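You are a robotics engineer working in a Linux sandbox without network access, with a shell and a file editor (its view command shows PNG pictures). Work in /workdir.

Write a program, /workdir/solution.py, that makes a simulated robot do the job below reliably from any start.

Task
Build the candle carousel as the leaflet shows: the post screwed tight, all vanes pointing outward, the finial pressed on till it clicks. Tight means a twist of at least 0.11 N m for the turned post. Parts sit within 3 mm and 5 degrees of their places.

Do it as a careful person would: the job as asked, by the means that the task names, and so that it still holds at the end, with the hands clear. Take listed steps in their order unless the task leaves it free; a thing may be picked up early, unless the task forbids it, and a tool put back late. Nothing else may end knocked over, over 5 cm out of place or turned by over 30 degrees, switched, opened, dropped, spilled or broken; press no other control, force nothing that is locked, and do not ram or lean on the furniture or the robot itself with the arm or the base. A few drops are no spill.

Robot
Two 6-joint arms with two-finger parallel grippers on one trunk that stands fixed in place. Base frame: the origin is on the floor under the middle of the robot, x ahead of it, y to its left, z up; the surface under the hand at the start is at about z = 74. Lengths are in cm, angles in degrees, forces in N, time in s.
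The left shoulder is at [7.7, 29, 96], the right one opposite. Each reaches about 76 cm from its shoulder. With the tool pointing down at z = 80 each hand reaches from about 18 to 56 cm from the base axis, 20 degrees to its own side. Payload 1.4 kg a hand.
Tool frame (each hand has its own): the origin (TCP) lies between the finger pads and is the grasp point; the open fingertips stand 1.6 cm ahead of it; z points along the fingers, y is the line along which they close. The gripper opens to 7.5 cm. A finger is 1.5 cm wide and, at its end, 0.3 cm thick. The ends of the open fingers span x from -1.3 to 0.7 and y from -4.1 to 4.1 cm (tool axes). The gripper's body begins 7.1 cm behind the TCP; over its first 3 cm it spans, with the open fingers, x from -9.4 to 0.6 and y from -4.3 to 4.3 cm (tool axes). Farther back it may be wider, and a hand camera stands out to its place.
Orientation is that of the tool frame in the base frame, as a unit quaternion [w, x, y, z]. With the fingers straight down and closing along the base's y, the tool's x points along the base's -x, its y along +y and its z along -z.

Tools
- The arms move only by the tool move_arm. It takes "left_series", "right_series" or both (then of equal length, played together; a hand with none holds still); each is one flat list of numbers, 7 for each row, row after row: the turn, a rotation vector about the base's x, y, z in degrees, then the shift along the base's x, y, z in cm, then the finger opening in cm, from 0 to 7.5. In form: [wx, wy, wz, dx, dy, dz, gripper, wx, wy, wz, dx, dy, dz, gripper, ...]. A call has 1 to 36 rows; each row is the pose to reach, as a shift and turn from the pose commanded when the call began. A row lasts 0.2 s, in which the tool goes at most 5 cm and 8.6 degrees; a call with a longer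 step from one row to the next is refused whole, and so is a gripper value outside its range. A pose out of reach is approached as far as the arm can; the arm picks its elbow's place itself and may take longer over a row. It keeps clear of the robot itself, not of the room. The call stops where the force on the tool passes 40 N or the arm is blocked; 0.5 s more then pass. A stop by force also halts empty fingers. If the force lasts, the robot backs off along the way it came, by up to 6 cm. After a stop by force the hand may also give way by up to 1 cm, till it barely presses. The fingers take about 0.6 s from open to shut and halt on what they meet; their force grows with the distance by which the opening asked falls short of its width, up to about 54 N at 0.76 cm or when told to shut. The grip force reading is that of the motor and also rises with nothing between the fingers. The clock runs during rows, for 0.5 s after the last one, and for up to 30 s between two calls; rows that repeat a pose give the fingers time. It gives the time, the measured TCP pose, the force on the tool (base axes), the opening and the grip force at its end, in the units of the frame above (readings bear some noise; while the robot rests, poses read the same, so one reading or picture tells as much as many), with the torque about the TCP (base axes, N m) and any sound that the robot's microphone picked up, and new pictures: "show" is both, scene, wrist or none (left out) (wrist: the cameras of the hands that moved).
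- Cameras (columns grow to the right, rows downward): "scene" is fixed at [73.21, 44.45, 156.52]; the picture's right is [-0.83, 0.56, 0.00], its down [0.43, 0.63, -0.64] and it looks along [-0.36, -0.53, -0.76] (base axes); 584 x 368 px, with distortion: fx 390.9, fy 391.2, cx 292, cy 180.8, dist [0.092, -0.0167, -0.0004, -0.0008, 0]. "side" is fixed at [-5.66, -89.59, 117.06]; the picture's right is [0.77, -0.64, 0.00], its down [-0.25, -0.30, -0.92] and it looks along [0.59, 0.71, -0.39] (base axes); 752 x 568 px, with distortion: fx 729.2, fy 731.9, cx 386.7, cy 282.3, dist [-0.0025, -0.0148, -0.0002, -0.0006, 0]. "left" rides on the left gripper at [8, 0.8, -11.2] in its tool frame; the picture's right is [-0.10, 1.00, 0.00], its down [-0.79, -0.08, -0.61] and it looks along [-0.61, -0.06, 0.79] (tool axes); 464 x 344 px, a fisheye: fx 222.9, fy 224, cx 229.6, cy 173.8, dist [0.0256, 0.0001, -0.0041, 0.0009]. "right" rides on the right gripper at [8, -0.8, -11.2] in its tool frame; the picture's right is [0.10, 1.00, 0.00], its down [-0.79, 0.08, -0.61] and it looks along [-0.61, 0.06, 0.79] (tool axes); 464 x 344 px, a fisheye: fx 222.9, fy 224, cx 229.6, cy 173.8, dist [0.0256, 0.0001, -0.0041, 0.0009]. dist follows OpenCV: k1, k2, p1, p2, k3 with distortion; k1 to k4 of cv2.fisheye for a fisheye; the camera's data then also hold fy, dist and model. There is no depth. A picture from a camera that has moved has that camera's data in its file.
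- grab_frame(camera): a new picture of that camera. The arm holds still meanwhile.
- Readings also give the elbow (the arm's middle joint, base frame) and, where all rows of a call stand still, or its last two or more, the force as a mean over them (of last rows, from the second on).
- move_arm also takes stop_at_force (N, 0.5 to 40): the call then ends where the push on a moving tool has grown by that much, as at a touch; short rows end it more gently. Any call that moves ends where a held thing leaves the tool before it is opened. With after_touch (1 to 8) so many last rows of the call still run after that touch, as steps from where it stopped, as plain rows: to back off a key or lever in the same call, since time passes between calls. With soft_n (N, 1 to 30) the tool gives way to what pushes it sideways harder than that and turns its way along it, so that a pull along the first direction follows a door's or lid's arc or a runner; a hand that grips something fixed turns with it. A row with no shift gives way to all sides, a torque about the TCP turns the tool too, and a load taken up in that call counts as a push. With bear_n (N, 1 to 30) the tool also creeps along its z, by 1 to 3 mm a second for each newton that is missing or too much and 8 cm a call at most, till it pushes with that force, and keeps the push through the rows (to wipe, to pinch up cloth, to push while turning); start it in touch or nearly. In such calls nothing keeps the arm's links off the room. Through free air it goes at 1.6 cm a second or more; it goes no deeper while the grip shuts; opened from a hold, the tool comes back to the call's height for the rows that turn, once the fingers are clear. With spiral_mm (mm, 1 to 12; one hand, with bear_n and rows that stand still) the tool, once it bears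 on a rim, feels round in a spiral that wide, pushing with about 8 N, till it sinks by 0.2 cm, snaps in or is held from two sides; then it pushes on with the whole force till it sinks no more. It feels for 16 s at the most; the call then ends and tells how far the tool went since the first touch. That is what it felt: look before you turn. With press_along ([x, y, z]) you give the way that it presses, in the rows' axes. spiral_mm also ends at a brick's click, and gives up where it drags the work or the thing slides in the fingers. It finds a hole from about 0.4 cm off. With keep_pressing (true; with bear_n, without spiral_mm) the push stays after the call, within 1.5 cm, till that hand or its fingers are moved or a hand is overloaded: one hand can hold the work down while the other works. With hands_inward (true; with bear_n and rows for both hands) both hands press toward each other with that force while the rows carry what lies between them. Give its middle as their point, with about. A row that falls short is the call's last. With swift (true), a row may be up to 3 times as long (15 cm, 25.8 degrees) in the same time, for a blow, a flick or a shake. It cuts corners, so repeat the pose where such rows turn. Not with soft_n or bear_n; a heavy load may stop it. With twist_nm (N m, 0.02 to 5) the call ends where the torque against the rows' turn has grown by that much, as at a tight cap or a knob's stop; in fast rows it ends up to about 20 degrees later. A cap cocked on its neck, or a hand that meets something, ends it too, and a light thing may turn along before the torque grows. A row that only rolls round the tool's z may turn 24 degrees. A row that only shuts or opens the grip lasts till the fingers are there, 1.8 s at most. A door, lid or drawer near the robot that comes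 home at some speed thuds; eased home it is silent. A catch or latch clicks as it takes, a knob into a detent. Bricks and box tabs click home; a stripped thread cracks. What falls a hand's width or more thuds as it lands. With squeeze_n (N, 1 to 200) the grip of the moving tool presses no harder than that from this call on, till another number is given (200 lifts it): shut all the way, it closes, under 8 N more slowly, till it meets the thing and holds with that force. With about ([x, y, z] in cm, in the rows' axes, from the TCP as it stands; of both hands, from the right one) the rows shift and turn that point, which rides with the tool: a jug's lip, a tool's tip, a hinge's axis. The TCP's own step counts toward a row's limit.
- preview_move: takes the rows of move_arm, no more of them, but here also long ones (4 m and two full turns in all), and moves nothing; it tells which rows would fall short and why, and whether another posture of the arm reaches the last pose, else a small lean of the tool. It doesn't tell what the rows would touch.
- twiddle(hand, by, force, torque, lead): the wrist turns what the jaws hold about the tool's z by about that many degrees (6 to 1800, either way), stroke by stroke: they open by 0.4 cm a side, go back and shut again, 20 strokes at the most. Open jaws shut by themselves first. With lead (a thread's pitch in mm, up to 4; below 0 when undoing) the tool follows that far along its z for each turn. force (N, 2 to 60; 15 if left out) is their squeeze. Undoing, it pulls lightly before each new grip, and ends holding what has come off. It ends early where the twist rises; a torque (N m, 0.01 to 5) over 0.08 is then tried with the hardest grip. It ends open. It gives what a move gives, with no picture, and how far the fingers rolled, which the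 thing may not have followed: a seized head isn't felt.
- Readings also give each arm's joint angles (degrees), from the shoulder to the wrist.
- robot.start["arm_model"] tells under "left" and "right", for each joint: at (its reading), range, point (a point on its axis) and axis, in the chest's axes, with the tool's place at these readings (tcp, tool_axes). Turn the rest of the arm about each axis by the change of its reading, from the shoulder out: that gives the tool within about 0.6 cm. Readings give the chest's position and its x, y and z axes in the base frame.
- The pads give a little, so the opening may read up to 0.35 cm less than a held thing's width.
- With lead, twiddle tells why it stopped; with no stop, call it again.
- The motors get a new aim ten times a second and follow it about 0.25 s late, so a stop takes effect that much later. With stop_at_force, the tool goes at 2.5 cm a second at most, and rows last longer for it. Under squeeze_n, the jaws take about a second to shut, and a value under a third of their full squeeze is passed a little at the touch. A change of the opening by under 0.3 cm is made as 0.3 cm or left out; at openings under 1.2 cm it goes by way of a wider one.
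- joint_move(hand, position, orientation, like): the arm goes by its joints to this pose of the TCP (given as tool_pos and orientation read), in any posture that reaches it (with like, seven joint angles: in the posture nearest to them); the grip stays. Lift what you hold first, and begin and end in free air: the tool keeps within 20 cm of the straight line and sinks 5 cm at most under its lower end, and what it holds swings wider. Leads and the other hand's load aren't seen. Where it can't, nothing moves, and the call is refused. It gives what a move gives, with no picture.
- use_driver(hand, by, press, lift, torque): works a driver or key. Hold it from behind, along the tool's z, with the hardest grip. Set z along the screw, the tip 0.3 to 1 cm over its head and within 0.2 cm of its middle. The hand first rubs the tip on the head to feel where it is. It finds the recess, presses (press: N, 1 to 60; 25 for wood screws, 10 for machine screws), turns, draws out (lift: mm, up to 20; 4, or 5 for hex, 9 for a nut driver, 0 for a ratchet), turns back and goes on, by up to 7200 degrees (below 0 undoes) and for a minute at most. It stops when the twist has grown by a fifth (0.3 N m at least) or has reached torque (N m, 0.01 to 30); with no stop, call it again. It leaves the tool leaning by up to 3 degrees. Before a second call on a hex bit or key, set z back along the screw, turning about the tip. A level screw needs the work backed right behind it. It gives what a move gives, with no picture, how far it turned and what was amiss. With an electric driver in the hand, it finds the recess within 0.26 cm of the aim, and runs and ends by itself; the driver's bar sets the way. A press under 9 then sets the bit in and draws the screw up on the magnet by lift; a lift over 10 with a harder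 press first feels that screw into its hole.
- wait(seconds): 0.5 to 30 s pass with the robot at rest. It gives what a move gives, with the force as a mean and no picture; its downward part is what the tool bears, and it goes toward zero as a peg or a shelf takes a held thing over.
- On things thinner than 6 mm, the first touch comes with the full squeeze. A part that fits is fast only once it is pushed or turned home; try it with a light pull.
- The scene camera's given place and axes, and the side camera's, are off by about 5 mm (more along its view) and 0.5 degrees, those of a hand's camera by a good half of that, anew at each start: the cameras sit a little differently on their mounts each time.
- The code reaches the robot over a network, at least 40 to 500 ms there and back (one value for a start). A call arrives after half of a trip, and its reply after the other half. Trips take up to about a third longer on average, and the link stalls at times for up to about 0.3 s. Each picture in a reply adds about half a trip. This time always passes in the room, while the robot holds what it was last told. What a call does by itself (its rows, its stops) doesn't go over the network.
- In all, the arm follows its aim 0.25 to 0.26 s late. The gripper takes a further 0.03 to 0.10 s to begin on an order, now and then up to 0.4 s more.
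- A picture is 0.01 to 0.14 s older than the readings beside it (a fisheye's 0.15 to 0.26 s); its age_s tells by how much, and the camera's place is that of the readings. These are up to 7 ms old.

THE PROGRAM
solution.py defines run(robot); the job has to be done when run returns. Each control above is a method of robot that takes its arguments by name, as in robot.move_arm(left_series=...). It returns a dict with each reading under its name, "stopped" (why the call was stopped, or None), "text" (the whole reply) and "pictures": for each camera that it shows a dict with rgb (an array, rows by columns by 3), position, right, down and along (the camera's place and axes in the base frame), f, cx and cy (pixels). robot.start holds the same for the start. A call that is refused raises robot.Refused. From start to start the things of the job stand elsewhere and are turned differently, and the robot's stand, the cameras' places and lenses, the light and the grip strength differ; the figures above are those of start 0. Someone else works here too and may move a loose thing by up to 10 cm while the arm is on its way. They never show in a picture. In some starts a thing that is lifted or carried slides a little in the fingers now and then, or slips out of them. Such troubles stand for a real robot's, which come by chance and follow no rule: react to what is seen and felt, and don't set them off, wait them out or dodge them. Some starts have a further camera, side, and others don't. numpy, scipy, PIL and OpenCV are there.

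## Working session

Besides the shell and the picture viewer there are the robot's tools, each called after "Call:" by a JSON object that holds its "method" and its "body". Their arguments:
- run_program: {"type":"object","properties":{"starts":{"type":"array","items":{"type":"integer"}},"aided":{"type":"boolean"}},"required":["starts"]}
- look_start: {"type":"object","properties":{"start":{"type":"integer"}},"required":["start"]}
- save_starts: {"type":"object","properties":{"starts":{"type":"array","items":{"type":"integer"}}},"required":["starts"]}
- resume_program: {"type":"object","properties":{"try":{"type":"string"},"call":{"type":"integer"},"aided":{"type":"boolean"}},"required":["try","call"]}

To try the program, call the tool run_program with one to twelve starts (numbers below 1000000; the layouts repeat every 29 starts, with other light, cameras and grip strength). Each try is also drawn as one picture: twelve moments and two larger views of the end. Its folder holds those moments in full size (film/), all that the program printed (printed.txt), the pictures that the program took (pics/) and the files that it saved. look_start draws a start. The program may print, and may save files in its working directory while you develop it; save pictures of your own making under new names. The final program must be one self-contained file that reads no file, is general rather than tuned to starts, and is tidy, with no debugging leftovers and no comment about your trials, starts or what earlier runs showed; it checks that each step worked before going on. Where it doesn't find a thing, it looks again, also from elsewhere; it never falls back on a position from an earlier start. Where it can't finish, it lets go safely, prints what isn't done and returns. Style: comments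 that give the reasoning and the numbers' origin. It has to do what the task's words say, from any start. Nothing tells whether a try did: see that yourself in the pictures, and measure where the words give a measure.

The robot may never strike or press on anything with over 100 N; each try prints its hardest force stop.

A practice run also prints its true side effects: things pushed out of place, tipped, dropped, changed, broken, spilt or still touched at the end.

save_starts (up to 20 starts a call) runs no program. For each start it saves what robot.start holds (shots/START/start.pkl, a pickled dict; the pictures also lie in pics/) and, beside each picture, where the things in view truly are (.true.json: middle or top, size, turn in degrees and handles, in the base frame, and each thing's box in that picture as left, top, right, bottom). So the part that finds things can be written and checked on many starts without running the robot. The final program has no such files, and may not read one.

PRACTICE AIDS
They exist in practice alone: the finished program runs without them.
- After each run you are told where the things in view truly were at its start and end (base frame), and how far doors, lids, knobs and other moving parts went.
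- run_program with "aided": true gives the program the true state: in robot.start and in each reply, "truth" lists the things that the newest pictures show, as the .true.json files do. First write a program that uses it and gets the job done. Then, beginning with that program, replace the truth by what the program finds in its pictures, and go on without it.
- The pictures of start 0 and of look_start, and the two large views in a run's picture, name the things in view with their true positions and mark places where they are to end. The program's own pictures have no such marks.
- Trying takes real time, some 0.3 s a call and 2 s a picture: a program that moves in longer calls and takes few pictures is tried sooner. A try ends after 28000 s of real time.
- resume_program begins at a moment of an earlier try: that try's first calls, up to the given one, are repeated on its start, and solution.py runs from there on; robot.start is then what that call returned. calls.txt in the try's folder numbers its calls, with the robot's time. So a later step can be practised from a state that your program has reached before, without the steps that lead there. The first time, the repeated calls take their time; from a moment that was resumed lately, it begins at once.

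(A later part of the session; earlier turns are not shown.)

```bash
cd /workdir && cat src/90_job.py src/75_grasps.py
```

```text
# ---------------------------------------------------------------------------------------------
# The job, in the leaflet's order.
# ---------------------------------------------------------------------------------------------

ORDER = ("post", "socket", "taper", "hub", "vane", "finial")


class Job(Fitter):
    base_set = post_tight = holes_known = checked = False
    unsure = False      # whether what is built has to be looked over before going on
    current = None      # the part in work
    blocked = None      # a part that no hand could get at
    last_seen = None    # where to begin the search for a part that is missing

    def choose_site(self):
        """Between the racks, where both hands reach and one can stand upright over the post."""
        points = moved(self.bench.pose, box(np.arange(7, 22, 0.5), np.arange(-12, 12, 0.5), (0,)))
        points = points[self.bench.solids().clearance(spheres(points + UP)[:, None], 15) > 10.3]
        near, far = np.sort(cdist(points[:, :2], [(6, 30), (6, -30)])).T
        overhang = np.maximum(10.5 - moved(inverse(self.bench.pose), points)[:, 0], 0)
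        cost = np.maximum(near - 42, 0) + 0.15 * np.abs(far - 44) + 0.3 * overhang + np.maximum(33 - points[:, 0], 0)
        self.site = points[np.argmin(cost)]

    def seats_at_site(self, kind):
        """The poses in which a part of this kind may come to sit, before the base is there."""
        hub = BASE_TOP + POST_SHOULDER
        seat = {"base": shift(), "post": shift(z=BASE_TOP), "socket": BASE_HOLES @ shift(z=-DISH),
                "taper": BASE_HOLES @ shift(z=CUP_FLOOR - DISH), "hub": shift(z=hub), "vane": shift(z=hub) @ HUB_HOLES,
                "finial": shift(z=hub + HUB_BOSS)}[kind]
        return shift(*self.site) @ (seat[..., None, :, :] @ ROUND).reshape(-1, 4, 4)

    def set_base(self):
        """Clear the site, and bring the base there by its stud."""
        self.current, seats = self.the("base"), self.seats_at_site("base")
        in_the_way = [t for t in self.parts if t.kind != "base" and norm((moved(t.pose, t.shape.marks) - self.site)[:, :2]).min() < 12]
        if in_the_way and self.current.in_hand is None:
            part = min(in_the_way, key=lambda t: (t.tries, -t.middle[2]))
            return self.move_aside(part, self.seats_at_site(part.kind))
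        self.put_down(self.fetch(self.current, seats, LIFT), seats)
        self.base_set = True

    def find_holes(self):
        """The base may have turned along as the post came tight."""
        base = self.the("base")
        points, known = moved(base.pose, circle(BASE_HOLES[0, :2, 3] @ unit([1, 1]), BASE_TOP + 0.1, 12)), np.zeros((12, 3, 3))
        eyes = [arm for arm in self.arms if self.viewpoint(arm, points, known, (16, 26), self.the("post").solids())]
        if not eyes:
            raise Failed("no view of the base's holes")
        self.look(eyes, {base: STANDING})
        turn_to_holes(self.views, base)
        self.expect(eyes, {base: STANDING / 2})
        self.holes_known = True

    def places(self, kind):
        """The free places for a part of this kind, each as a host and a seat in that."""
        if kind == "vane":
            return [(self.the("hub"), seat) for seat in self.free_holes(self.the("hub"))]
        if kind == "socket":
            places = [(self.the("base"), hole @ shift(z=-DISH)) for hole in self.free_holes(self.the("base"))]
        else:
            host, height = {"post": ("base", BASE_TOP), "taper": ("socket", CUP_FLOOR), "hub": ("post", POST_SHOULDER),
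                            "finial": ("hub", HUB_BOSS)}[kind]
            places = [(t, shift(z=height)) for t in self.parts
                      if t.kind == host and not any(p.host is t and p.kind == kind for p in self.parts)]
        return [(host, seat @ turned) for host, seat in places for turned in ROUND]

    def fit(self, part):
        self.current, rise = part, ENTRY[part.kind] + HOVER

        def poses():
            return np.array([host.pose @ seat for host, seat in self.places(part.kind)])

        if part.kind == "vane":
            arm = self.fetch(part, self.the("hub").pose @ ROUND @ HUB_HOLES[0], rise, self.spin_for)
        else:
            arm = self.fetch(part, poses(), rise)
        host, seat = self.places(part.kind)[self.best_of(arm, poses(), rise)]
        self.clicked = False
        self.enter(arm, host, seat)
        if part.kind == "post":
            seat = seat @ shift(z=THREAD)
        for push in (3, 9, 15) if part.kind == "finial" else (3,):
            if not self.clicked:
                self.sink(arm, host, seat, push)
        self.leave(arm, host, seat)

    def tighten(self, post):
        self.current, post.anchor = post, None
        self.screw(post)
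        post.seat = post.anchor = shift(z=BASE_TOP)
        carry_along(self.parts)
        self.post_tight = True

    # ----- checking, and getting over mishaps -----

    def built(self):
        return [t for t in self.parts if t.line()[-1].kind == "base"]

    def turns(self):
        """Guesses at the turn of the base and hub: their holes on dark spots, which leaves 4 or 6 ways."""
        guesses = []
        for thing in (t for t in self.built() if t.kind in ("base", "hub")):
            probe = Thing(thing.kind, thing.pose)
            turn_to_holes(self.views, probe)
            name, pose = ("seat", inverse(thing.host.pose) @ probe.pose) if thing.host else ("pose", probe.pose)
            guesses += [[(thing, name, pose @ turn(Z, yaw))] for yaw in range(0, 360, 60 if thing.host else 90)]
        return guesses

    def find_base(self):
        """The base has been moved; what is fitted to it has gone along."""
        base = self.the("base")
        was = base.pose
        base.pose = shift(z=-TABLE) @ was       # out of the way of the search
        carry_along(self.parts)
        self.parts.remove(base)
        try:
            self.recover(was[:3, 3])
            was = self.the("base").pose
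            self.parts.remove(self.the("base"))
        finally:
            base.pose = was
            self.parts.append(base)
            carry_along(self.parts)
        if self.the("post").host:
            self.site = base.pose[:3, 3]
        self.base_set &= norm(base.pose[:3, 3] - self.site) < 2 and base.tilt < 1

    def inspect(self):
        """Look what is built over from all sides. A part that isn't seen in its place counts as loose
        again, if it is found elsewhere."""
        for _ in range(2):
            built, self.views = self.built(), []
            points = np.vstack([moved(t.pose, spread(t.shape.halo, 12 if t.kind == "base" else 3)) for t in built])
            self.sweep(points, np.zeros((len(points), 3, 3)), 3, (18, 30))
            if not self.views:
                raise Failed("no view of the carousel")
            for _ in range(2):
                shares = self.match(self.views, {t: t.doubt for t in built}, (9, 6, 4, 3, 2), self.turns())
            trace("inspect", [(t.kind, shares[t] and round(shares[t], 2)) for t in built])
            if not below(shares[self.the("base")], 0.45):
                break
            self.find_base()
        gone = [t for t in built if any(below(shares[h], ABSENT) for h in t.line()
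                                        if h.kind != "base" and not (h.kind == "post" and self.post_tight))]
        self.parts = [t for t in self.parts if t not in gone]
        with suppress(Failed):
            self.recover(self.the("base").middle)
        for thing in gone:
            if thing.kind in self.missing() and thing.host in self.parts + gone:
                self.parts.append(thing)
        self.unsure = False

    def forget(self, part):
        """A part isn't where it was thought to be."""
        if part.host or part.kind == "base":
            self.unsure = True
        elif part in self.parts:
            self.parts.remove(part)
            self.last_seen = part.middle

    def regroup(self, failure):
        """Get the hands out of what they were doing, and note what has to be found again."""
        part, lost = self.current, failure.part if isinstance(failure, Lost) else None
        self.current = None
        if part is not None:
            part.tries += 1
        if lost is not None and lost.in_hand is None:
            self.forget(lost)
        self.unsure |= self.base_set and any(norm((a.pose[:3, 3] - self.site)[:2]) < 13 for a in self.arms)
        for arm in self.arms:
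            held = arm.held
            if held is not None:
                self.shut(arm, GRASPS[held.kind].squeeze)
                if arm.gap < EMPTY:
                    held.in_hand = held.anchor = arm.held = None
                    if held.kind == "base":
                        held.pose = frame(held.pose[:3, 0], UP, np.r_[held.pose[:2, 3], TABLE])
                    self.forget(held)
                elif held is lost or held.tries % 2 == 0 or not self.base_set or not GRASPS[held.kind].fits[arm.grasp]:
                    arm.grasp_spoilt = held.kind != "base"
            if arm.held is not None:
                with suppress(Failed):
                    self.glide(arm, shift(z=LIFT) @ arm.pose, 0.3)
            elif arm.grip == 0 or arm.gap > EMPTY and self.room(arm, arm.joints[None], self.obstacles(arm))[0] < 0.8:
                self.let_go(arm, arm.gap + 1.2 * (arm.grip == 0))
        if isinstance(failure, Blocked):
            self.blocked = failure.part

    def unblock(self, part):
        """Move away one of the loose parts that lie close by a part which no hand can get at."""
        points = spheres(moved(part.pose, part.shape.marks))
        near = {t: t.solids().clearance(points, 12) + 2 * t.tries for t in self.parts
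                if t is not part and not t.host and t.kind != "base"}
        if near and min(near.values()) < 9:
            neighbour = min(near, key=near.get)
            self.move_aside(neighbour, self.seats_at_site(neighbour.kind))

    # ----- the whole -----

    def loose(self):
        return [t for kind in ORDER for t in self.parts if t.kind == kind and not t.host]

    def step(self):
        """Do the next thing that isn't done. Tells whether there was one."""
        self.current, loose = None, self.loose()
        spoilt = [arm for arm in self.arms if arm.held is not None and arm.grasp_spoilt]
        if self.site is None:
            self.survey()
            self.choose_site()
        elif self.missing():
            self.recover(self.last_seen)
        elif self.unsure and self.the("base").in_hand is None:
            self.inspect()
        elif spoilt:
            self.current = spoilt[0].held
            self.set_down(spoilt[0])
        elif self.blocked:
            part, self.blocked = self.blocked, None
            self.unblock(part)
        elif not self.base_set:
            self.set_base()
        elif self.the("post").host and not self.post_tight:
            self.tighten(self.the("post"))
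        elif self.post_tight and not self.holes_known:
            self.find_holes()
        elif loose:     # of its kind: one in a hand or on the carousel, else the least troublesome, else the topmost
            self.fit(min((t for t in loose if t.kind == loose[0].kind), key=lambda t: (
                t.in_hand is None, t.tries - 2 * (norm((t.middle - self.site)[:2]) < 10), -t.middle[2])))
        elif not self.clicked:
            self.current = self.the("finial")
            self.press(self.current)
        elif not self.checked:
            self.inspect()
            self.checked = not self.loose()
        else:
            return False
        return True

    def work(self):
        """Go through the steps. Returns None when all is done, else the failure that ended it."""
        failure, failures = None, []
        while len(failures) < 40 and failures[-8:].count(str(failure)) < 7:
            try:
                if failure:
                    self.regroup(failure)
                while self.step():
                    save_step(self)
                return None
            except (Failed, self.robot.Refused, ValueError) as error:
                failure = error
                failures.append(str(error))
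                print("Setback:", error)
                trace_failure(self, error)
        return failure

    def stand_clear(self):
        """Put down whatever is held, and take both hands away."""
        with suppress(Failed):
            self.regroup(None)
        for arm in self.arms:
            if arm.held is not None and arm.held.kind != "base":
                with suppress(Failed):
                    self.set_down(arm)
            if arm.held is not None:
                with suppress(Failed):
                    self.glide(arm, shift(z=TABLE - moved(arm.held.pose, arm.held.shape.points)[:, 2].min()) @ arm.pose)
                with suppress(Failed):
                    self.let_go(arm, arm.gap + 1.5)
        for arm in self.arms * 2:       # twice, as one may be in the other's way
            with suppress(Failed):
                self.rest(arm)


def run(robot):
    job = Job(robot)
    failure = job.work()
    job.stand_clear()
    if failure is None:
        return print("The carousel is built.")
    undone = [t.kind for t in job.loose()] + job.missing()
    undone += ["screwing the post tight"] * (not job.post_tight) + ["the finial's click"] * (not job.clicked)
    print(f"Gave up because {failure}. Not done: {', '.join(undone) or 'the last check'}.")


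# ---------------------------------------------------------------------------------------------
# Ways to hold each part: tool poses in the part's frame.
# ---------------------------------------------------------------------------------------------

FINGERTIP = FINGER[0][0]
ROUND = turn(Z, np.arange(0, 360, 15))


class Grasps:
    """For each grasp: the tool's pose, the width between the pads, how much wider the fingers open
    for it, what speaks against it, and whether the part can be fitted in it or only moved."""

    def __init__(self, rows, squeeze, turns=ROUND):
        self.poses, self.width, self.slack, self.cost, self.fits = (np.array(column) for column in zip(*rows))
        self.squeeze, self.turns = squeeze, turns
        self.opening = self.width + self.slack


def pinch(point, closing, approach, past):
    """The tool's pose with its fingertips so far past a point."""
    return frame(np.cross(closing, approach), approach, np.array(point, float)) @ shift(z=past - FINGERTIP)


def on_axis(pitch, past, height=0.0, floor=None):
    """A grasp of something round, leaning from its axis; with a floor, just above that."""
    T = pinch(height * UP, np.eye(3)[Y], turn(Y, pitch)[:3, :3] @ -UP, past)
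    if floor is None:
        return T
    tips = moved(T, FINGER_POINTS[:, :3])
    return shift(z=floor - tips[np.abs(tips[:, 0]) < 4.2, 2].min()) @ T


def vane_grasps():
    """Its block is held by either pair of sides. Lying, it offers only the pair across the blade's
    root, where the fingertips must stop at the blade. To move it, its ends, peg or blade will do."""
    rows, shape = [], SHAPES["vane"]
    face = box((0,), np.linspace(-0.55, 0.55, 8), np.linspace(0.05, 1.67, 12))
    blade = Solids.around(shape.clouds[2])
    wheel = Solids.join([SHAPES["hub"].solids] + [shape.solids.at(T) for T in HUB_HOLES[1:]]).at(inverse(HUB_HOLES[0]))

    def fits(T, opening):       # whether it could go in as the last one, between five others
        return wheel.clearance(carried(T @ shift(z=[0, -1, -2]), hand_spheres(opening))).min() > 0.1

    for sign in (1, -1):
        closing = sign * np.eye(3)
        for pitch in range(-45, 46, 15):
            T = pinch((-0.1, 0, 1.05), closing[Y], turn(Y, pitch)[:3, :3] @ -UP, 0.45)
            if blade.clearance(carried(T, hand_spheres(1.2))) > 0:
                rows.append((T, 1.18, 1.2, 0.002 * abs(pitch), fits(T, 2.4)))
        for lean in range(10, 81, 10):
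            tries = []
            for across, past in zip(*grid(np.arange(-0.6, 0.7, 0.1), np.arange(-0.9, 0.5, 0.05))):
                T = pinch((0, 0, 0.83), closing[X], turn(X, lean)[:3, :3] @ -UP, past) @ shift(x=across)
                x, _, z = moved(inverse(T), face).T
                covered = (z < FINGERTIP) & (x < FINGER_FRONT) & (x > -0.7 - 0.85 * (FINGERTIP - z))
                if hand_solids(2.0).clearance(carried(inverse(T), spheres(BLADE_ROOT))) > 0.1:
                    tries.append((covered.mean(), T))
            covered, T = max(tries, key=lambda pair: pair[0])
            rows.append((T, 1.38, 1.1, 1.5 - 3 * covered, fits(T, 2.5)))
        for lean in range(0, 360, 15):
            T = pinch((0, 0, 0.15), closing[Z], turn(Z, lean)[:3, :3] @ np.eye(3)[Y], 0.25)
            rows.append((T, 3.15, 1.6, 0.6, False))
        for lean in range(0, 360, 20):
            T = BLADE @ pinch((5.2, 0, 0), closing[Z], turn(Z, lean)[:3, :3] @ np.eye(3)[Y], 0.3)
            if np.cos(np.radians(lean + 90)) < 0.8:
                rows.append((T, 0.2, 1.4, 1.2, False))
    return Grasps(rows, 30, np.eye(4)[None])


BLADE_ROOT = moved(BLADE, box((1.05, 1.2), np.linspace(-0.75, 0.75, 9), (-0.1, 0.1)))
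PITCHES = (0, 12, -12, 24, -24, 34, -34, 43, -43, 50, -50, 56, -56)
STEEP = tuple(sign * pitch for pitch in range(30, 151, 10) for sign in (1, -1))
GRASPS = {
    "base": Grasps([(on_axis(p, 0.5, floor=BASE_TOP + 0.15), 0.46, 1.8, abs(p) / 60, True) for p in PITCHES], 200),
    "hub": Grasps([(on_axis(p, 0.9, floor=HUB_TOP + 0.25), 2.38, 1.8, abs(p) / 90, True) for p in PITCHES], 35),
    "socket": Grasps([(on_axis(p, 0.9, floor=1.55), 1.78, 1.6, abs(p) / 90, True) for p in PITCHES]
                     + [(on_axis(p, 0.5, 2.5), 1.78, 1.6, 1.5, abs(p) < 75) for p in STEEP if 55 < abs(p) < 95], 35),
    "taper": Grasps([(on_axis(p, 1.3, 4.4), 1.36, 1.6, abs(p) / 90, True) for p in PITCHES]
                    + [(on_axis(p, 0.3, 4.0), 1.36, 1.6, 1.5, abs(p) < 75) for p in STEEP], 25),
    # The post is screwed on from above, with the palm just clear of its pin.
    "post": Grasps([(on_axis(0, FINGERTIP, 11.5), 2.6, 1.6, 0, True)]
                   + [(on_axis(p, 0.8, h), 2.62, 1.8, abs(h - 7) / 8, False) for p in STEEP for h in (6, 8, 10)], 200),
    "finial": Grasps([(on_axis(p, 0.6, 1.2), 2.24, 1.6, abs(p) / 90, abs(p) < 85) for p in (0, 15, -15) + STEEP], 200),
    "vane": vane_grasps(),
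}
# The hub is spun by the pin on its top, lightly, so that the pads slip before the carousel lifts.
PIN_GRASPS = Grasps([(on_axis(p, 0.5, floor=HUB_BOSS + 0.33), 0.76, 2.0, abs(p) / 90, False) for p in PITCHES], 10)
```

```bash
cd /workdir && cat dev/common.py; cat src/20_kinematics.py; cat tlog.py
```

```text
import pickle, time, sys, os
np.set_printoptions(precision=2, suppress=True, linewidth=170)
class Tap:
    def __init__(s, robot): s.r, s.start, s.n, s.Refused, s.log, s.truth = robot, robot.start, 0, robot.Refused, [], robot.start.get('truth')
    def __getattr__(s, k):
        f = getattr(s.r, k)
        def g(**kw):
            r = f(**kw); s.n += 1; s.truth = r.get('truth') or s.truth
            s.log.append((s.n, k, kw, {a: b for a, b in r.items() if a not in ('pictures', 'truth')}))
            return r
        return g
class Pk(pickle.Pickler):
    def persistent_id(s, o):
        if isinstance(o, Tap): return 'robot'
        if isinstance(o, Shape): return 'S' + [k for k, v in SHAPES.items() if v is o][0]
        if isinstance(o, type) and o.__name__ in ('Arm', 'View', 'Thing', 'Solids', 'Survey', 'Job', 'Hands', 'Fitter', 'Cell', 'Grasps') : return 'C' + o.__name__
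class Un(pickle.Unpickler):
    robot = None
    def persistent_load(s, k): return s.robot if k == 'robot' else SHAPES[k[1:]] if k[0] == 'S' else globals()[k[1:]]
def dump(o, fn):
    with open(fn, 'wb') as f: Pk(f).dump(o)
def undump(fn, robot=None):
    u = Un(open(fn, 'rb')); u.robot = robot; return u.load()
def overlay(view, things, z=2, col=(0, 255, 0)):
    im = cv2.resize(view.image, None, fx=z, fy=z, interpolation=cv2.INTER_CUBIC); im = (255 * (im / 255.) ** .8).astype(np.uint8)
    scene = Solids.join(t.solids() for t in things)
    for t in things:
        for p in view.outline(t, scene)[1]: cv2.circle(im, (int((p[0] + .5) * z * 16 - 8), int((p[1] + .5) * z * 16 - 8)), 14, col, -1, cv2.LINE_AA, 4)
    return im
def sheet(ims, cols, fn='/workdir/v/a.png'):
    ims = list(ims)
    while len(ims) % cols: ims.append(ims[0] * 0)
    cv2.imwrite(fn, np.vstack([np.hstack(ims[j:j + cols]) for j in range(0, len(ims), cols)])[..., ::-1])
def crop(view, t, things, cm=3.5, size=300, draw=True, point=None):
    P = moved(inverse(view.pose), (t.middle if point is None else point)[None]); u, v = view.project(P)[0]; h = cm * view.focal[0] / norm(P[0]); z = size / (2 * h)
    M = np.array([[z, 0, size / 2 - z * u], [0, z, size / 2 - z * v]]); im = cv2.warpAffine(view.image, M, (size, size), flags=cv2.INTER_CUBIC)
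    im = (255 * (im / 255.) ** .75).astype(np.uint8); scene = Solids.join(o.solids() for o in things)
    for o in (things if draw == 'all' else [t] if draw else []):
        for p in view.outline(o, scene)[1]:
            q = M @ np.r_[p, 1]
            if 0 <= q[0] < size and 0 <= q[1] < size: cv2.circle(im, (int(q[0] * 16), int(q[1] * 16)), 18, (0, 255, 0), -1, cv2.LINE_AA, 4)
    return im

T0 = time.time()
class Trace:
    robot = None; f = None
    def __call__(s, *a):
        line = ' '.join(str(x) for x in a).replace('array', '').replace('np.float64', '')
        if s.robot is None: return print(line)
        s.f = s.f or open('trace.txt', 'w')
        s.f.write(f'[{s.robot.n} {time.time() - T0:.0f}s] {line}\n'); s.f.flush()
trace = Trace()
View.fix = np.eye(4)

def save(c, name):
    c.calls = c.robot.n; c.log = c.robot.log; dump(c, name + '.pkl'); trace('SAVED', name, c.calls)
def resume(robot, fn):
    robot = Tap(robot); trace.robot = robot; c = undump('/workdir/runs/' + fn + '.pkl', robot); robot.n = c.calls; c.note(robot.start); return c
def said(r, *skip):
    known = ('time', 'left_', 'right_', 'chest', 'left joints', 'right joints', 'taken', 'stops so far')
    return ' | '.join(l for l in r['text'].split('\n') if not l.startswith(known) and 'truth' not in l[:8])[:400]
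SHOTS = []; DUMP = False
def shot(c, t, cm=3.0, point=None):
    for v in c.views: SHOTS.append(crop(v, t, c.things(), cm, 260, 'all', point))
    os.makedirs('shots', exist_ok=True); sheet(SHOTS[-len(c.views):], len(c.views), 'shots/%d.jpg' % c.robot.n); del SHOTS[:]
    if DUMP:
        r = c.robot; log = getattr(c, 'log', None); c.log = None; os.makedirs('m', exist_ok=True); dump(c, 'm/%d.pkl' % r.n); c.log = log
Arm.strain = np.zeros(6)
Thing.host = Thing.seat = None
def probe(c,part,host,seats,entry,tip,pushes,deeper=0.,dip=.5):
    arm=c.fetch(part,host.pose@seats,entry+1.3); save(c,'got')
    seat,eyes=c.present(arm,host,seats,entry,tip)
    def state(tag,r):
        trace(tag,numbers(inverse(host.pose@seat)@part.pose),r[arm.name+'_ft_force'],arm.gap,said(r))
    at=lambda h: host.pose@seat@shift(z=h)@inverse(part.in_hand)
    for attempt in range(4):
        r=c.glide(arm,at(entry-dip),0.15,learn=False); state('dip',r)
        c.expect(eyes,{t:t.doubt/4 for t in [part]+host.line()},(5,3,2,2)); state('seen',r); shot(c,part,3,moved(part.pose,tip[None])[0])
        if (inverse(host.pose@seat)@part.pose)[2,3]<entry-.2: break
        c.glide(arm,at(entry+.3),0.2); c.line_up(arm,eyes,host,seat,entry+.25,tip)
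    else: raise Failed('no entry')
    for push in pushes:
        if np.hypot(*(inverse(host.pose@seat)@part.pose)[:2,3])>.5: raise Failed('slipped')
        r=c.glide(arm,at(-deeper if not push else min(0,(inverse(host.pose@seat)@part.pose)[2,3])),0.15,learn=False,push=push); state(push,r)
    r=c.glide(arm,arm.pose,learn=False); state('relax',r)
    c.let_go(arm,GRASPS[part.kind].opening[arm.grasp])
    c.expect(eyes,{part:LYING/3,**{t:t.doubt/4 for t in host.line()}},(5,3,2,2)); state('seen',r); shot(c,part,3,moved(part.pose,tip[None])[0])
    part.host,part.seat=host,inverse(host.pose)@part.pose
    return seat
Thing.anchor = None
def upgrade(c):
    for a in c.arms:
        if a.lead[1,1]>1.0: a.lead=np.array([-FRICTION,FRICTION])
    for t in c.parts:
        if t.kind=='taper' and t.host is None and t.in_hand is None:
            S=c.bench.pose@TAPER_RACK_SEATS; t.pose=t.anchor=S[np.argmin(norm(S[:,:3,3]-t.pose[:3,3]))]
        if t.host and t.anchor is None and t.kind!='hub':
            if t.kind=='socket': t.seat=frame(t.seat[:3,0],UP,(BASE_HOLES@shift(z=-DISH))[np.argmin(norm(BASE_HOLES[:,:3,3]-t.seat[:3,3])),:3,3])
            t.anchor=t.seat
    carry_along(c.parts)
Arm.trail = np.zeros((0, 6))
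Arm.grasp_spoilt = False; Cell.clicked = False
import traceback
def save_step(c):
    save_step.k = getattr(save_step, 'k', 0) + 1
    v = c.views; c.views = v[-2:]; c.calls = c.robot.n; c.log = []; dump(c, 's%d.pkl' % c.calls); c.views = v
    trace('STEP', c.calls, 'cpu %.0f' % time.process_time(), 'fitted', sum(t.host is not None for t in c.parts))
def trace_failure(c, e):
    trace('FAILURE', repr(e), ' < '.join(f.name for f in traceback.extract_tb(e.__traceback__)[::-1]))
    if not isinstance(e, Failed): trace(traceback.format_exc())
    c.calls = c.robot.n; c.log = c.robot.log[-60:]; v = getattr(c, 'views', []); c.views = v[-6:]; dump(c, 'f%d.pkl' % c.calls); c.views = v
def finish(c):
    try:
        failure = c.work(); c.stand_clear(); trace('END', failure, 'cpu %.0f' % time.process_time()); print('END', failure, 'calls', c.robot.n, 'cpu %.0f' % time.process_time())
    except Exception as e:
        trace_failure(c, e); print('CRASH', traceback.format_exc()[-600:])
    c.log = c.robot.log; c.views = c.views[-6:]; dump(c, 'end.pkl')


# ---------------------------------------------------------------------------------------------
# The arms' build. Link lengths and joint ranges are those of robot.start["arm_model"].
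# ---------------------------------------------------------------------------------------------

SIDES = {"left": 1, "right": -1}
UPPER_ARM, FOREARM, WRIST_LINK, HAND = 26.4, (24.5, 0.0, 6.0), 7.4, (16.63, 0.0, -4.4)
# The range that is planned in: room is left for the servo's offsets, and the wrist keeps away
# from its stretched ends, where the tool pose no longer tells the joints apart.
PLAN_RANGE = np.array([[-80, -35, 8, -82, 14, -110], [95, 105, 148, 82, 166, 110]], float)


def links(side, q):
    """The frames of the five links and of the tool, for joint angles (..., 6)."""
    out = [shift(6, 30 * side, 96) @ turn(Z, -side * q[..., 0])]
    out.append(out[-1] @ shift(x=2) @ turn(Y, q[..., 1]))
    out.append(out[-1] @ shift(z=UPPER_ARM) @ turn(Y, q[..., 2] - 90))
    out.append(out[-1] @ shift(*FOREARM) @ turn(Y, q[..., 3]))
    out.append(out[-1] @ shift(x=WRIST_LINK) @ turn(Z, side * (q[..., 4] - 90)))
    out.append(out[-1] @ turn(X, -side * q[..., 5]) @ (shift(*HAND) @ turn(Y, 90)))
    return out


def joints_for(side, T):
    """Joint angles for tool poses, elbow up; NaN where a pose is too far."""
    wrist = T[..., :3, 3] - HAND[0] * T[..., :3, 2] + HAND[2] * T[..., :3, 0] - [6, 30 * side, 96]
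    swing = np.arctan2(wrist[..., 1], wrist[..., 0])
    M = turn(Z, -np.degrees(swing)) @ T @ turn(Y, -90)
    pitch = np.arctan2(-M[..., 2, 0], M[..., 0, 0])
    out = np.hypot(wrist[..., 0], wrist[..., 1]) - 2 - WRIST_LINK * np.cos(pitch)
    up = wrist[..., 2] + WRIST_LINK * np.sin(pitch)
    span = np.hypot(out, up)
    cosine = (UPPER_ARM ** 2 + span ** 2 - np.dot(FOREARM, FOREARM)) / (2 * UPPER_ARM * span)
    upper = np.arctan2(up, out) + np.arccos(np.where(np.abs(cosine) < 1, cosine, np.nan))
    fore = np.arctan2(FOREARM[2], FOREARM[0]) - np.arctan2(up - UPPER_ARM * np.sin(upper),
                                                           out - UPPER_ARM * np.cos(upper))
    return np.degrees(np.stack([-side * swing, np.pi / 2 - upper, fore + upper,
                                (pitch - fore + np.pi) % (2 * np.pi) - np.pi,
                                np.pi / 2 + side * np.arcsin(np.clip(M[..., 1, 0], -1, 1)),
                                -side * np.arctan2(-M[..., 1, 2], M[..., 1, 1])], -1))


def joint_axes(side, q):
    """A point on each joint's axis, and the axis' direction; both (..., 6, 3)."""
    F = links(side, q)
    points = [f[..., :3, 3] for f in F[:5]] + [F[4][..., :3, 3]]
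    axes = [-side * F[0][..., :3, 2]] + [f[..., :3, 1] for f in F[1:4]]
    axes += [side * F[4][..., :3, 2], -side * F[4][..., :3, 0]]
    return np.stack(points, -2), np.stack(axes, -2)


def weight_torques(side, q):
    """About what the arm's own weight asks of each joint, in N m. Light arms bend under it."""
    F = links(side, q)
    points, axes = joint_axes(side, q)
    out = np.zeros(np.shape(q))
    for link, newtons, centre in ((1, 14.4, (0, 0, 13)), (2, 9.6, (12, 0, 5.4)), (3, 8.5, (6.3, 0, 0.3)),
                                  (4, 5.4, (7.5, 0, 0))):
        lever = (F[link] @ np.r_[centre, 1])[..., None, :3] - points
        torque = newtons * (lever[..., 0] * axes[..., 1] - lever[..., 1] * axes[..., 0]) / 100
        out[..., :link + 1] += torque[..., :link + 1]
    return out


def spare_range(q):
    """Degrees left to the nearest end of the planned range; below 0 for a pose out of reach."""
    return np.nan_to_num(np.minimum(q - PLAN_RANGE[0], PLAN_RANGE[1] - q).min(-1), nan=-99.0)


def read_pose(reply, name):
    w, x, y, z = reply[name + "_orientation"]
    T = shift(*reply[name + "_tool_pos"])
    T[:3, :3] = Rotation.from_quat([x, y, z, w]).as_matrix()
    return T


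# A finger in cross sections: (z, its back's x, its thickness), measured in the hand cameras'
# pictures and rounded up to the task's figures. Its front is straight, at x = FINGER_FRONT.
FINGER = ((1.55, -0.7, 0.3), (0.23, -1.85, 0.45), (-1.27, -2.8, 0.7), (-3.2, -4.6, 1.5), (-5.6, -9.0, 2.5))
FINGER_FRONT = 0.65


def finger_clouds():
    """Corner points of the +y finger's convex pieces, its pad at y = 0."""
    ring = [box((back, FINGER_FRONT), (0, thick), (z,)) for z, back, thick in FINGER]
    return [np.vstack(pair) for pair in zip(ring, ring[1:])]


def finger_points():
    """Points on the +y finger's skin, densest at the tip."""
    z, back, thick = np.array(FINGER[::-1]).T
    return np.vstack([box(np.linspace(np.interp(at, z, back), FINGER_FRONT, across),
                          (0, np.interp(at, z, thick)), (at,))
                      for at, across in ((1.55, 3), (0.9, 4), (0.23, 4), (-0.6, 4), (-1.5, 4), (-2.6, 4),
                                         (-4.0, 4), (-5.6, 4))])


FINGER_SOLIDS, FINGER_POINTS = Solids.around(*finger_clouds()), spheres(finger_points())
MIRROR = np.diag([1.0, -1.0, 1.0, 1.0])
# The gripper's body, its motor and the camera's boom (tool frame), as solids and as spheres.
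BODY_SOLIDS = Solids.around(box((-9.6, 0.9), (-5.2, 5.2), (-10.2, -5.6)), drum(3.6, -17, -10) + [-4.4, 0, 0])
CAMERA_SOLIDS = Solids.around(box((6.2, 9.9), (-2.3, 2.3), (-13.2, -9.6)), box((-1, 7), (-1.3, 1.3), (-13, -10.4)))
BODY_SPHERES = np.vstack([spheres(box((-8.2, -5.7, -3.1, -0.5), (-3.9, -1.3, 1.3, 3.9), (-7.2, -9.2)), 1.7),
                          spheres(box((-4.4,), (0,), (-11.5, -14, -16.6)), 4.0),
                          spheres(box((1, 2.8, 4.6), (0,), (-11.7,)), 1.3), [[8.1, 0, -11.4, 2.4]]])
# Upper arm, forearm and the link to the wrist, each in its own frame.
LINK_SOLIDS = {1: Solids.around(box((-4, 4), (-5, 5), (0, 30.5))),
               2: Solids.around(box((-3.5, 27.5), (-4.5, 4.5), (1.5, 9.5))),
               3: Solids.around(box((0, 10.5), (-3.8, 3.8), (-3.5, 7.5)))}
LINK_SPHERES = {1: spheres(box((0,), (0,), (20, 26.4)), 5.0),
                2: spheres(box((3, 8.5, 14, 19.5, 24.5), (0,), (6,)), 4.4),
                3: spheres([(3, 0, 2), (7.4, 0, 4.5)], 4.0)}
# The robot's slab, its mast and the two shoulders.
TRUNK = Solids.around(box((-15, 17.5), (-43, 43), (70, 86)), drum(4, 86, 170) + [-2, 0, 0],
                      drum(7, 86, 101) + [6, 30, 0], drum(7, 86, 101) + [6, -30, 0])


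def hand_solids(gap, camera=True):
    finger = FINGER_SOLIDS.at(shift(y=gap / 2))
    return Solids.join([finger, finger.at(MIRROR), BODY_SOLIDS] + [CAMERA_SOLIDS] * camera)


def hand_spheres(gap):
    """The hand at one opening or at many. All but the fingers is padded, as it is known less well."""
    finger = FINGER_POINTS + np.multiply.outer(gap, [0, 0.5, 0, 0])[..., None, :]
    body = np.broadcast_to(BODY_SPHERES + [0, 0, 0, 0.4], np.shape(gap) + BODY_SPHERES.shape)
    return np.concatenate([finger, finger * [1, -1, 1, 1], body], -2)
from lab import *
c=undump(f'runs/{sys.argv[1]}.pkl'); a,b=int(sys.argv[2]),int(sys.argv[3])
for n,k,kw,r in c.log:
    for h in ('left','right'):
        if a<=n<=b and k=='move_arm' and h+'_series' in kw: print(n,h[0],len(kw[h+'_series'])//7,np.array(kw[h+'_series'][-7:]),r[h+'_tool_pos'],r[h+'_ft_force'],r[h+'_finger_gap'],r[h+'_grasp_force'],r['stopped'] or '',said(r)[:100] if len(sys.argv)>4 else '')
```

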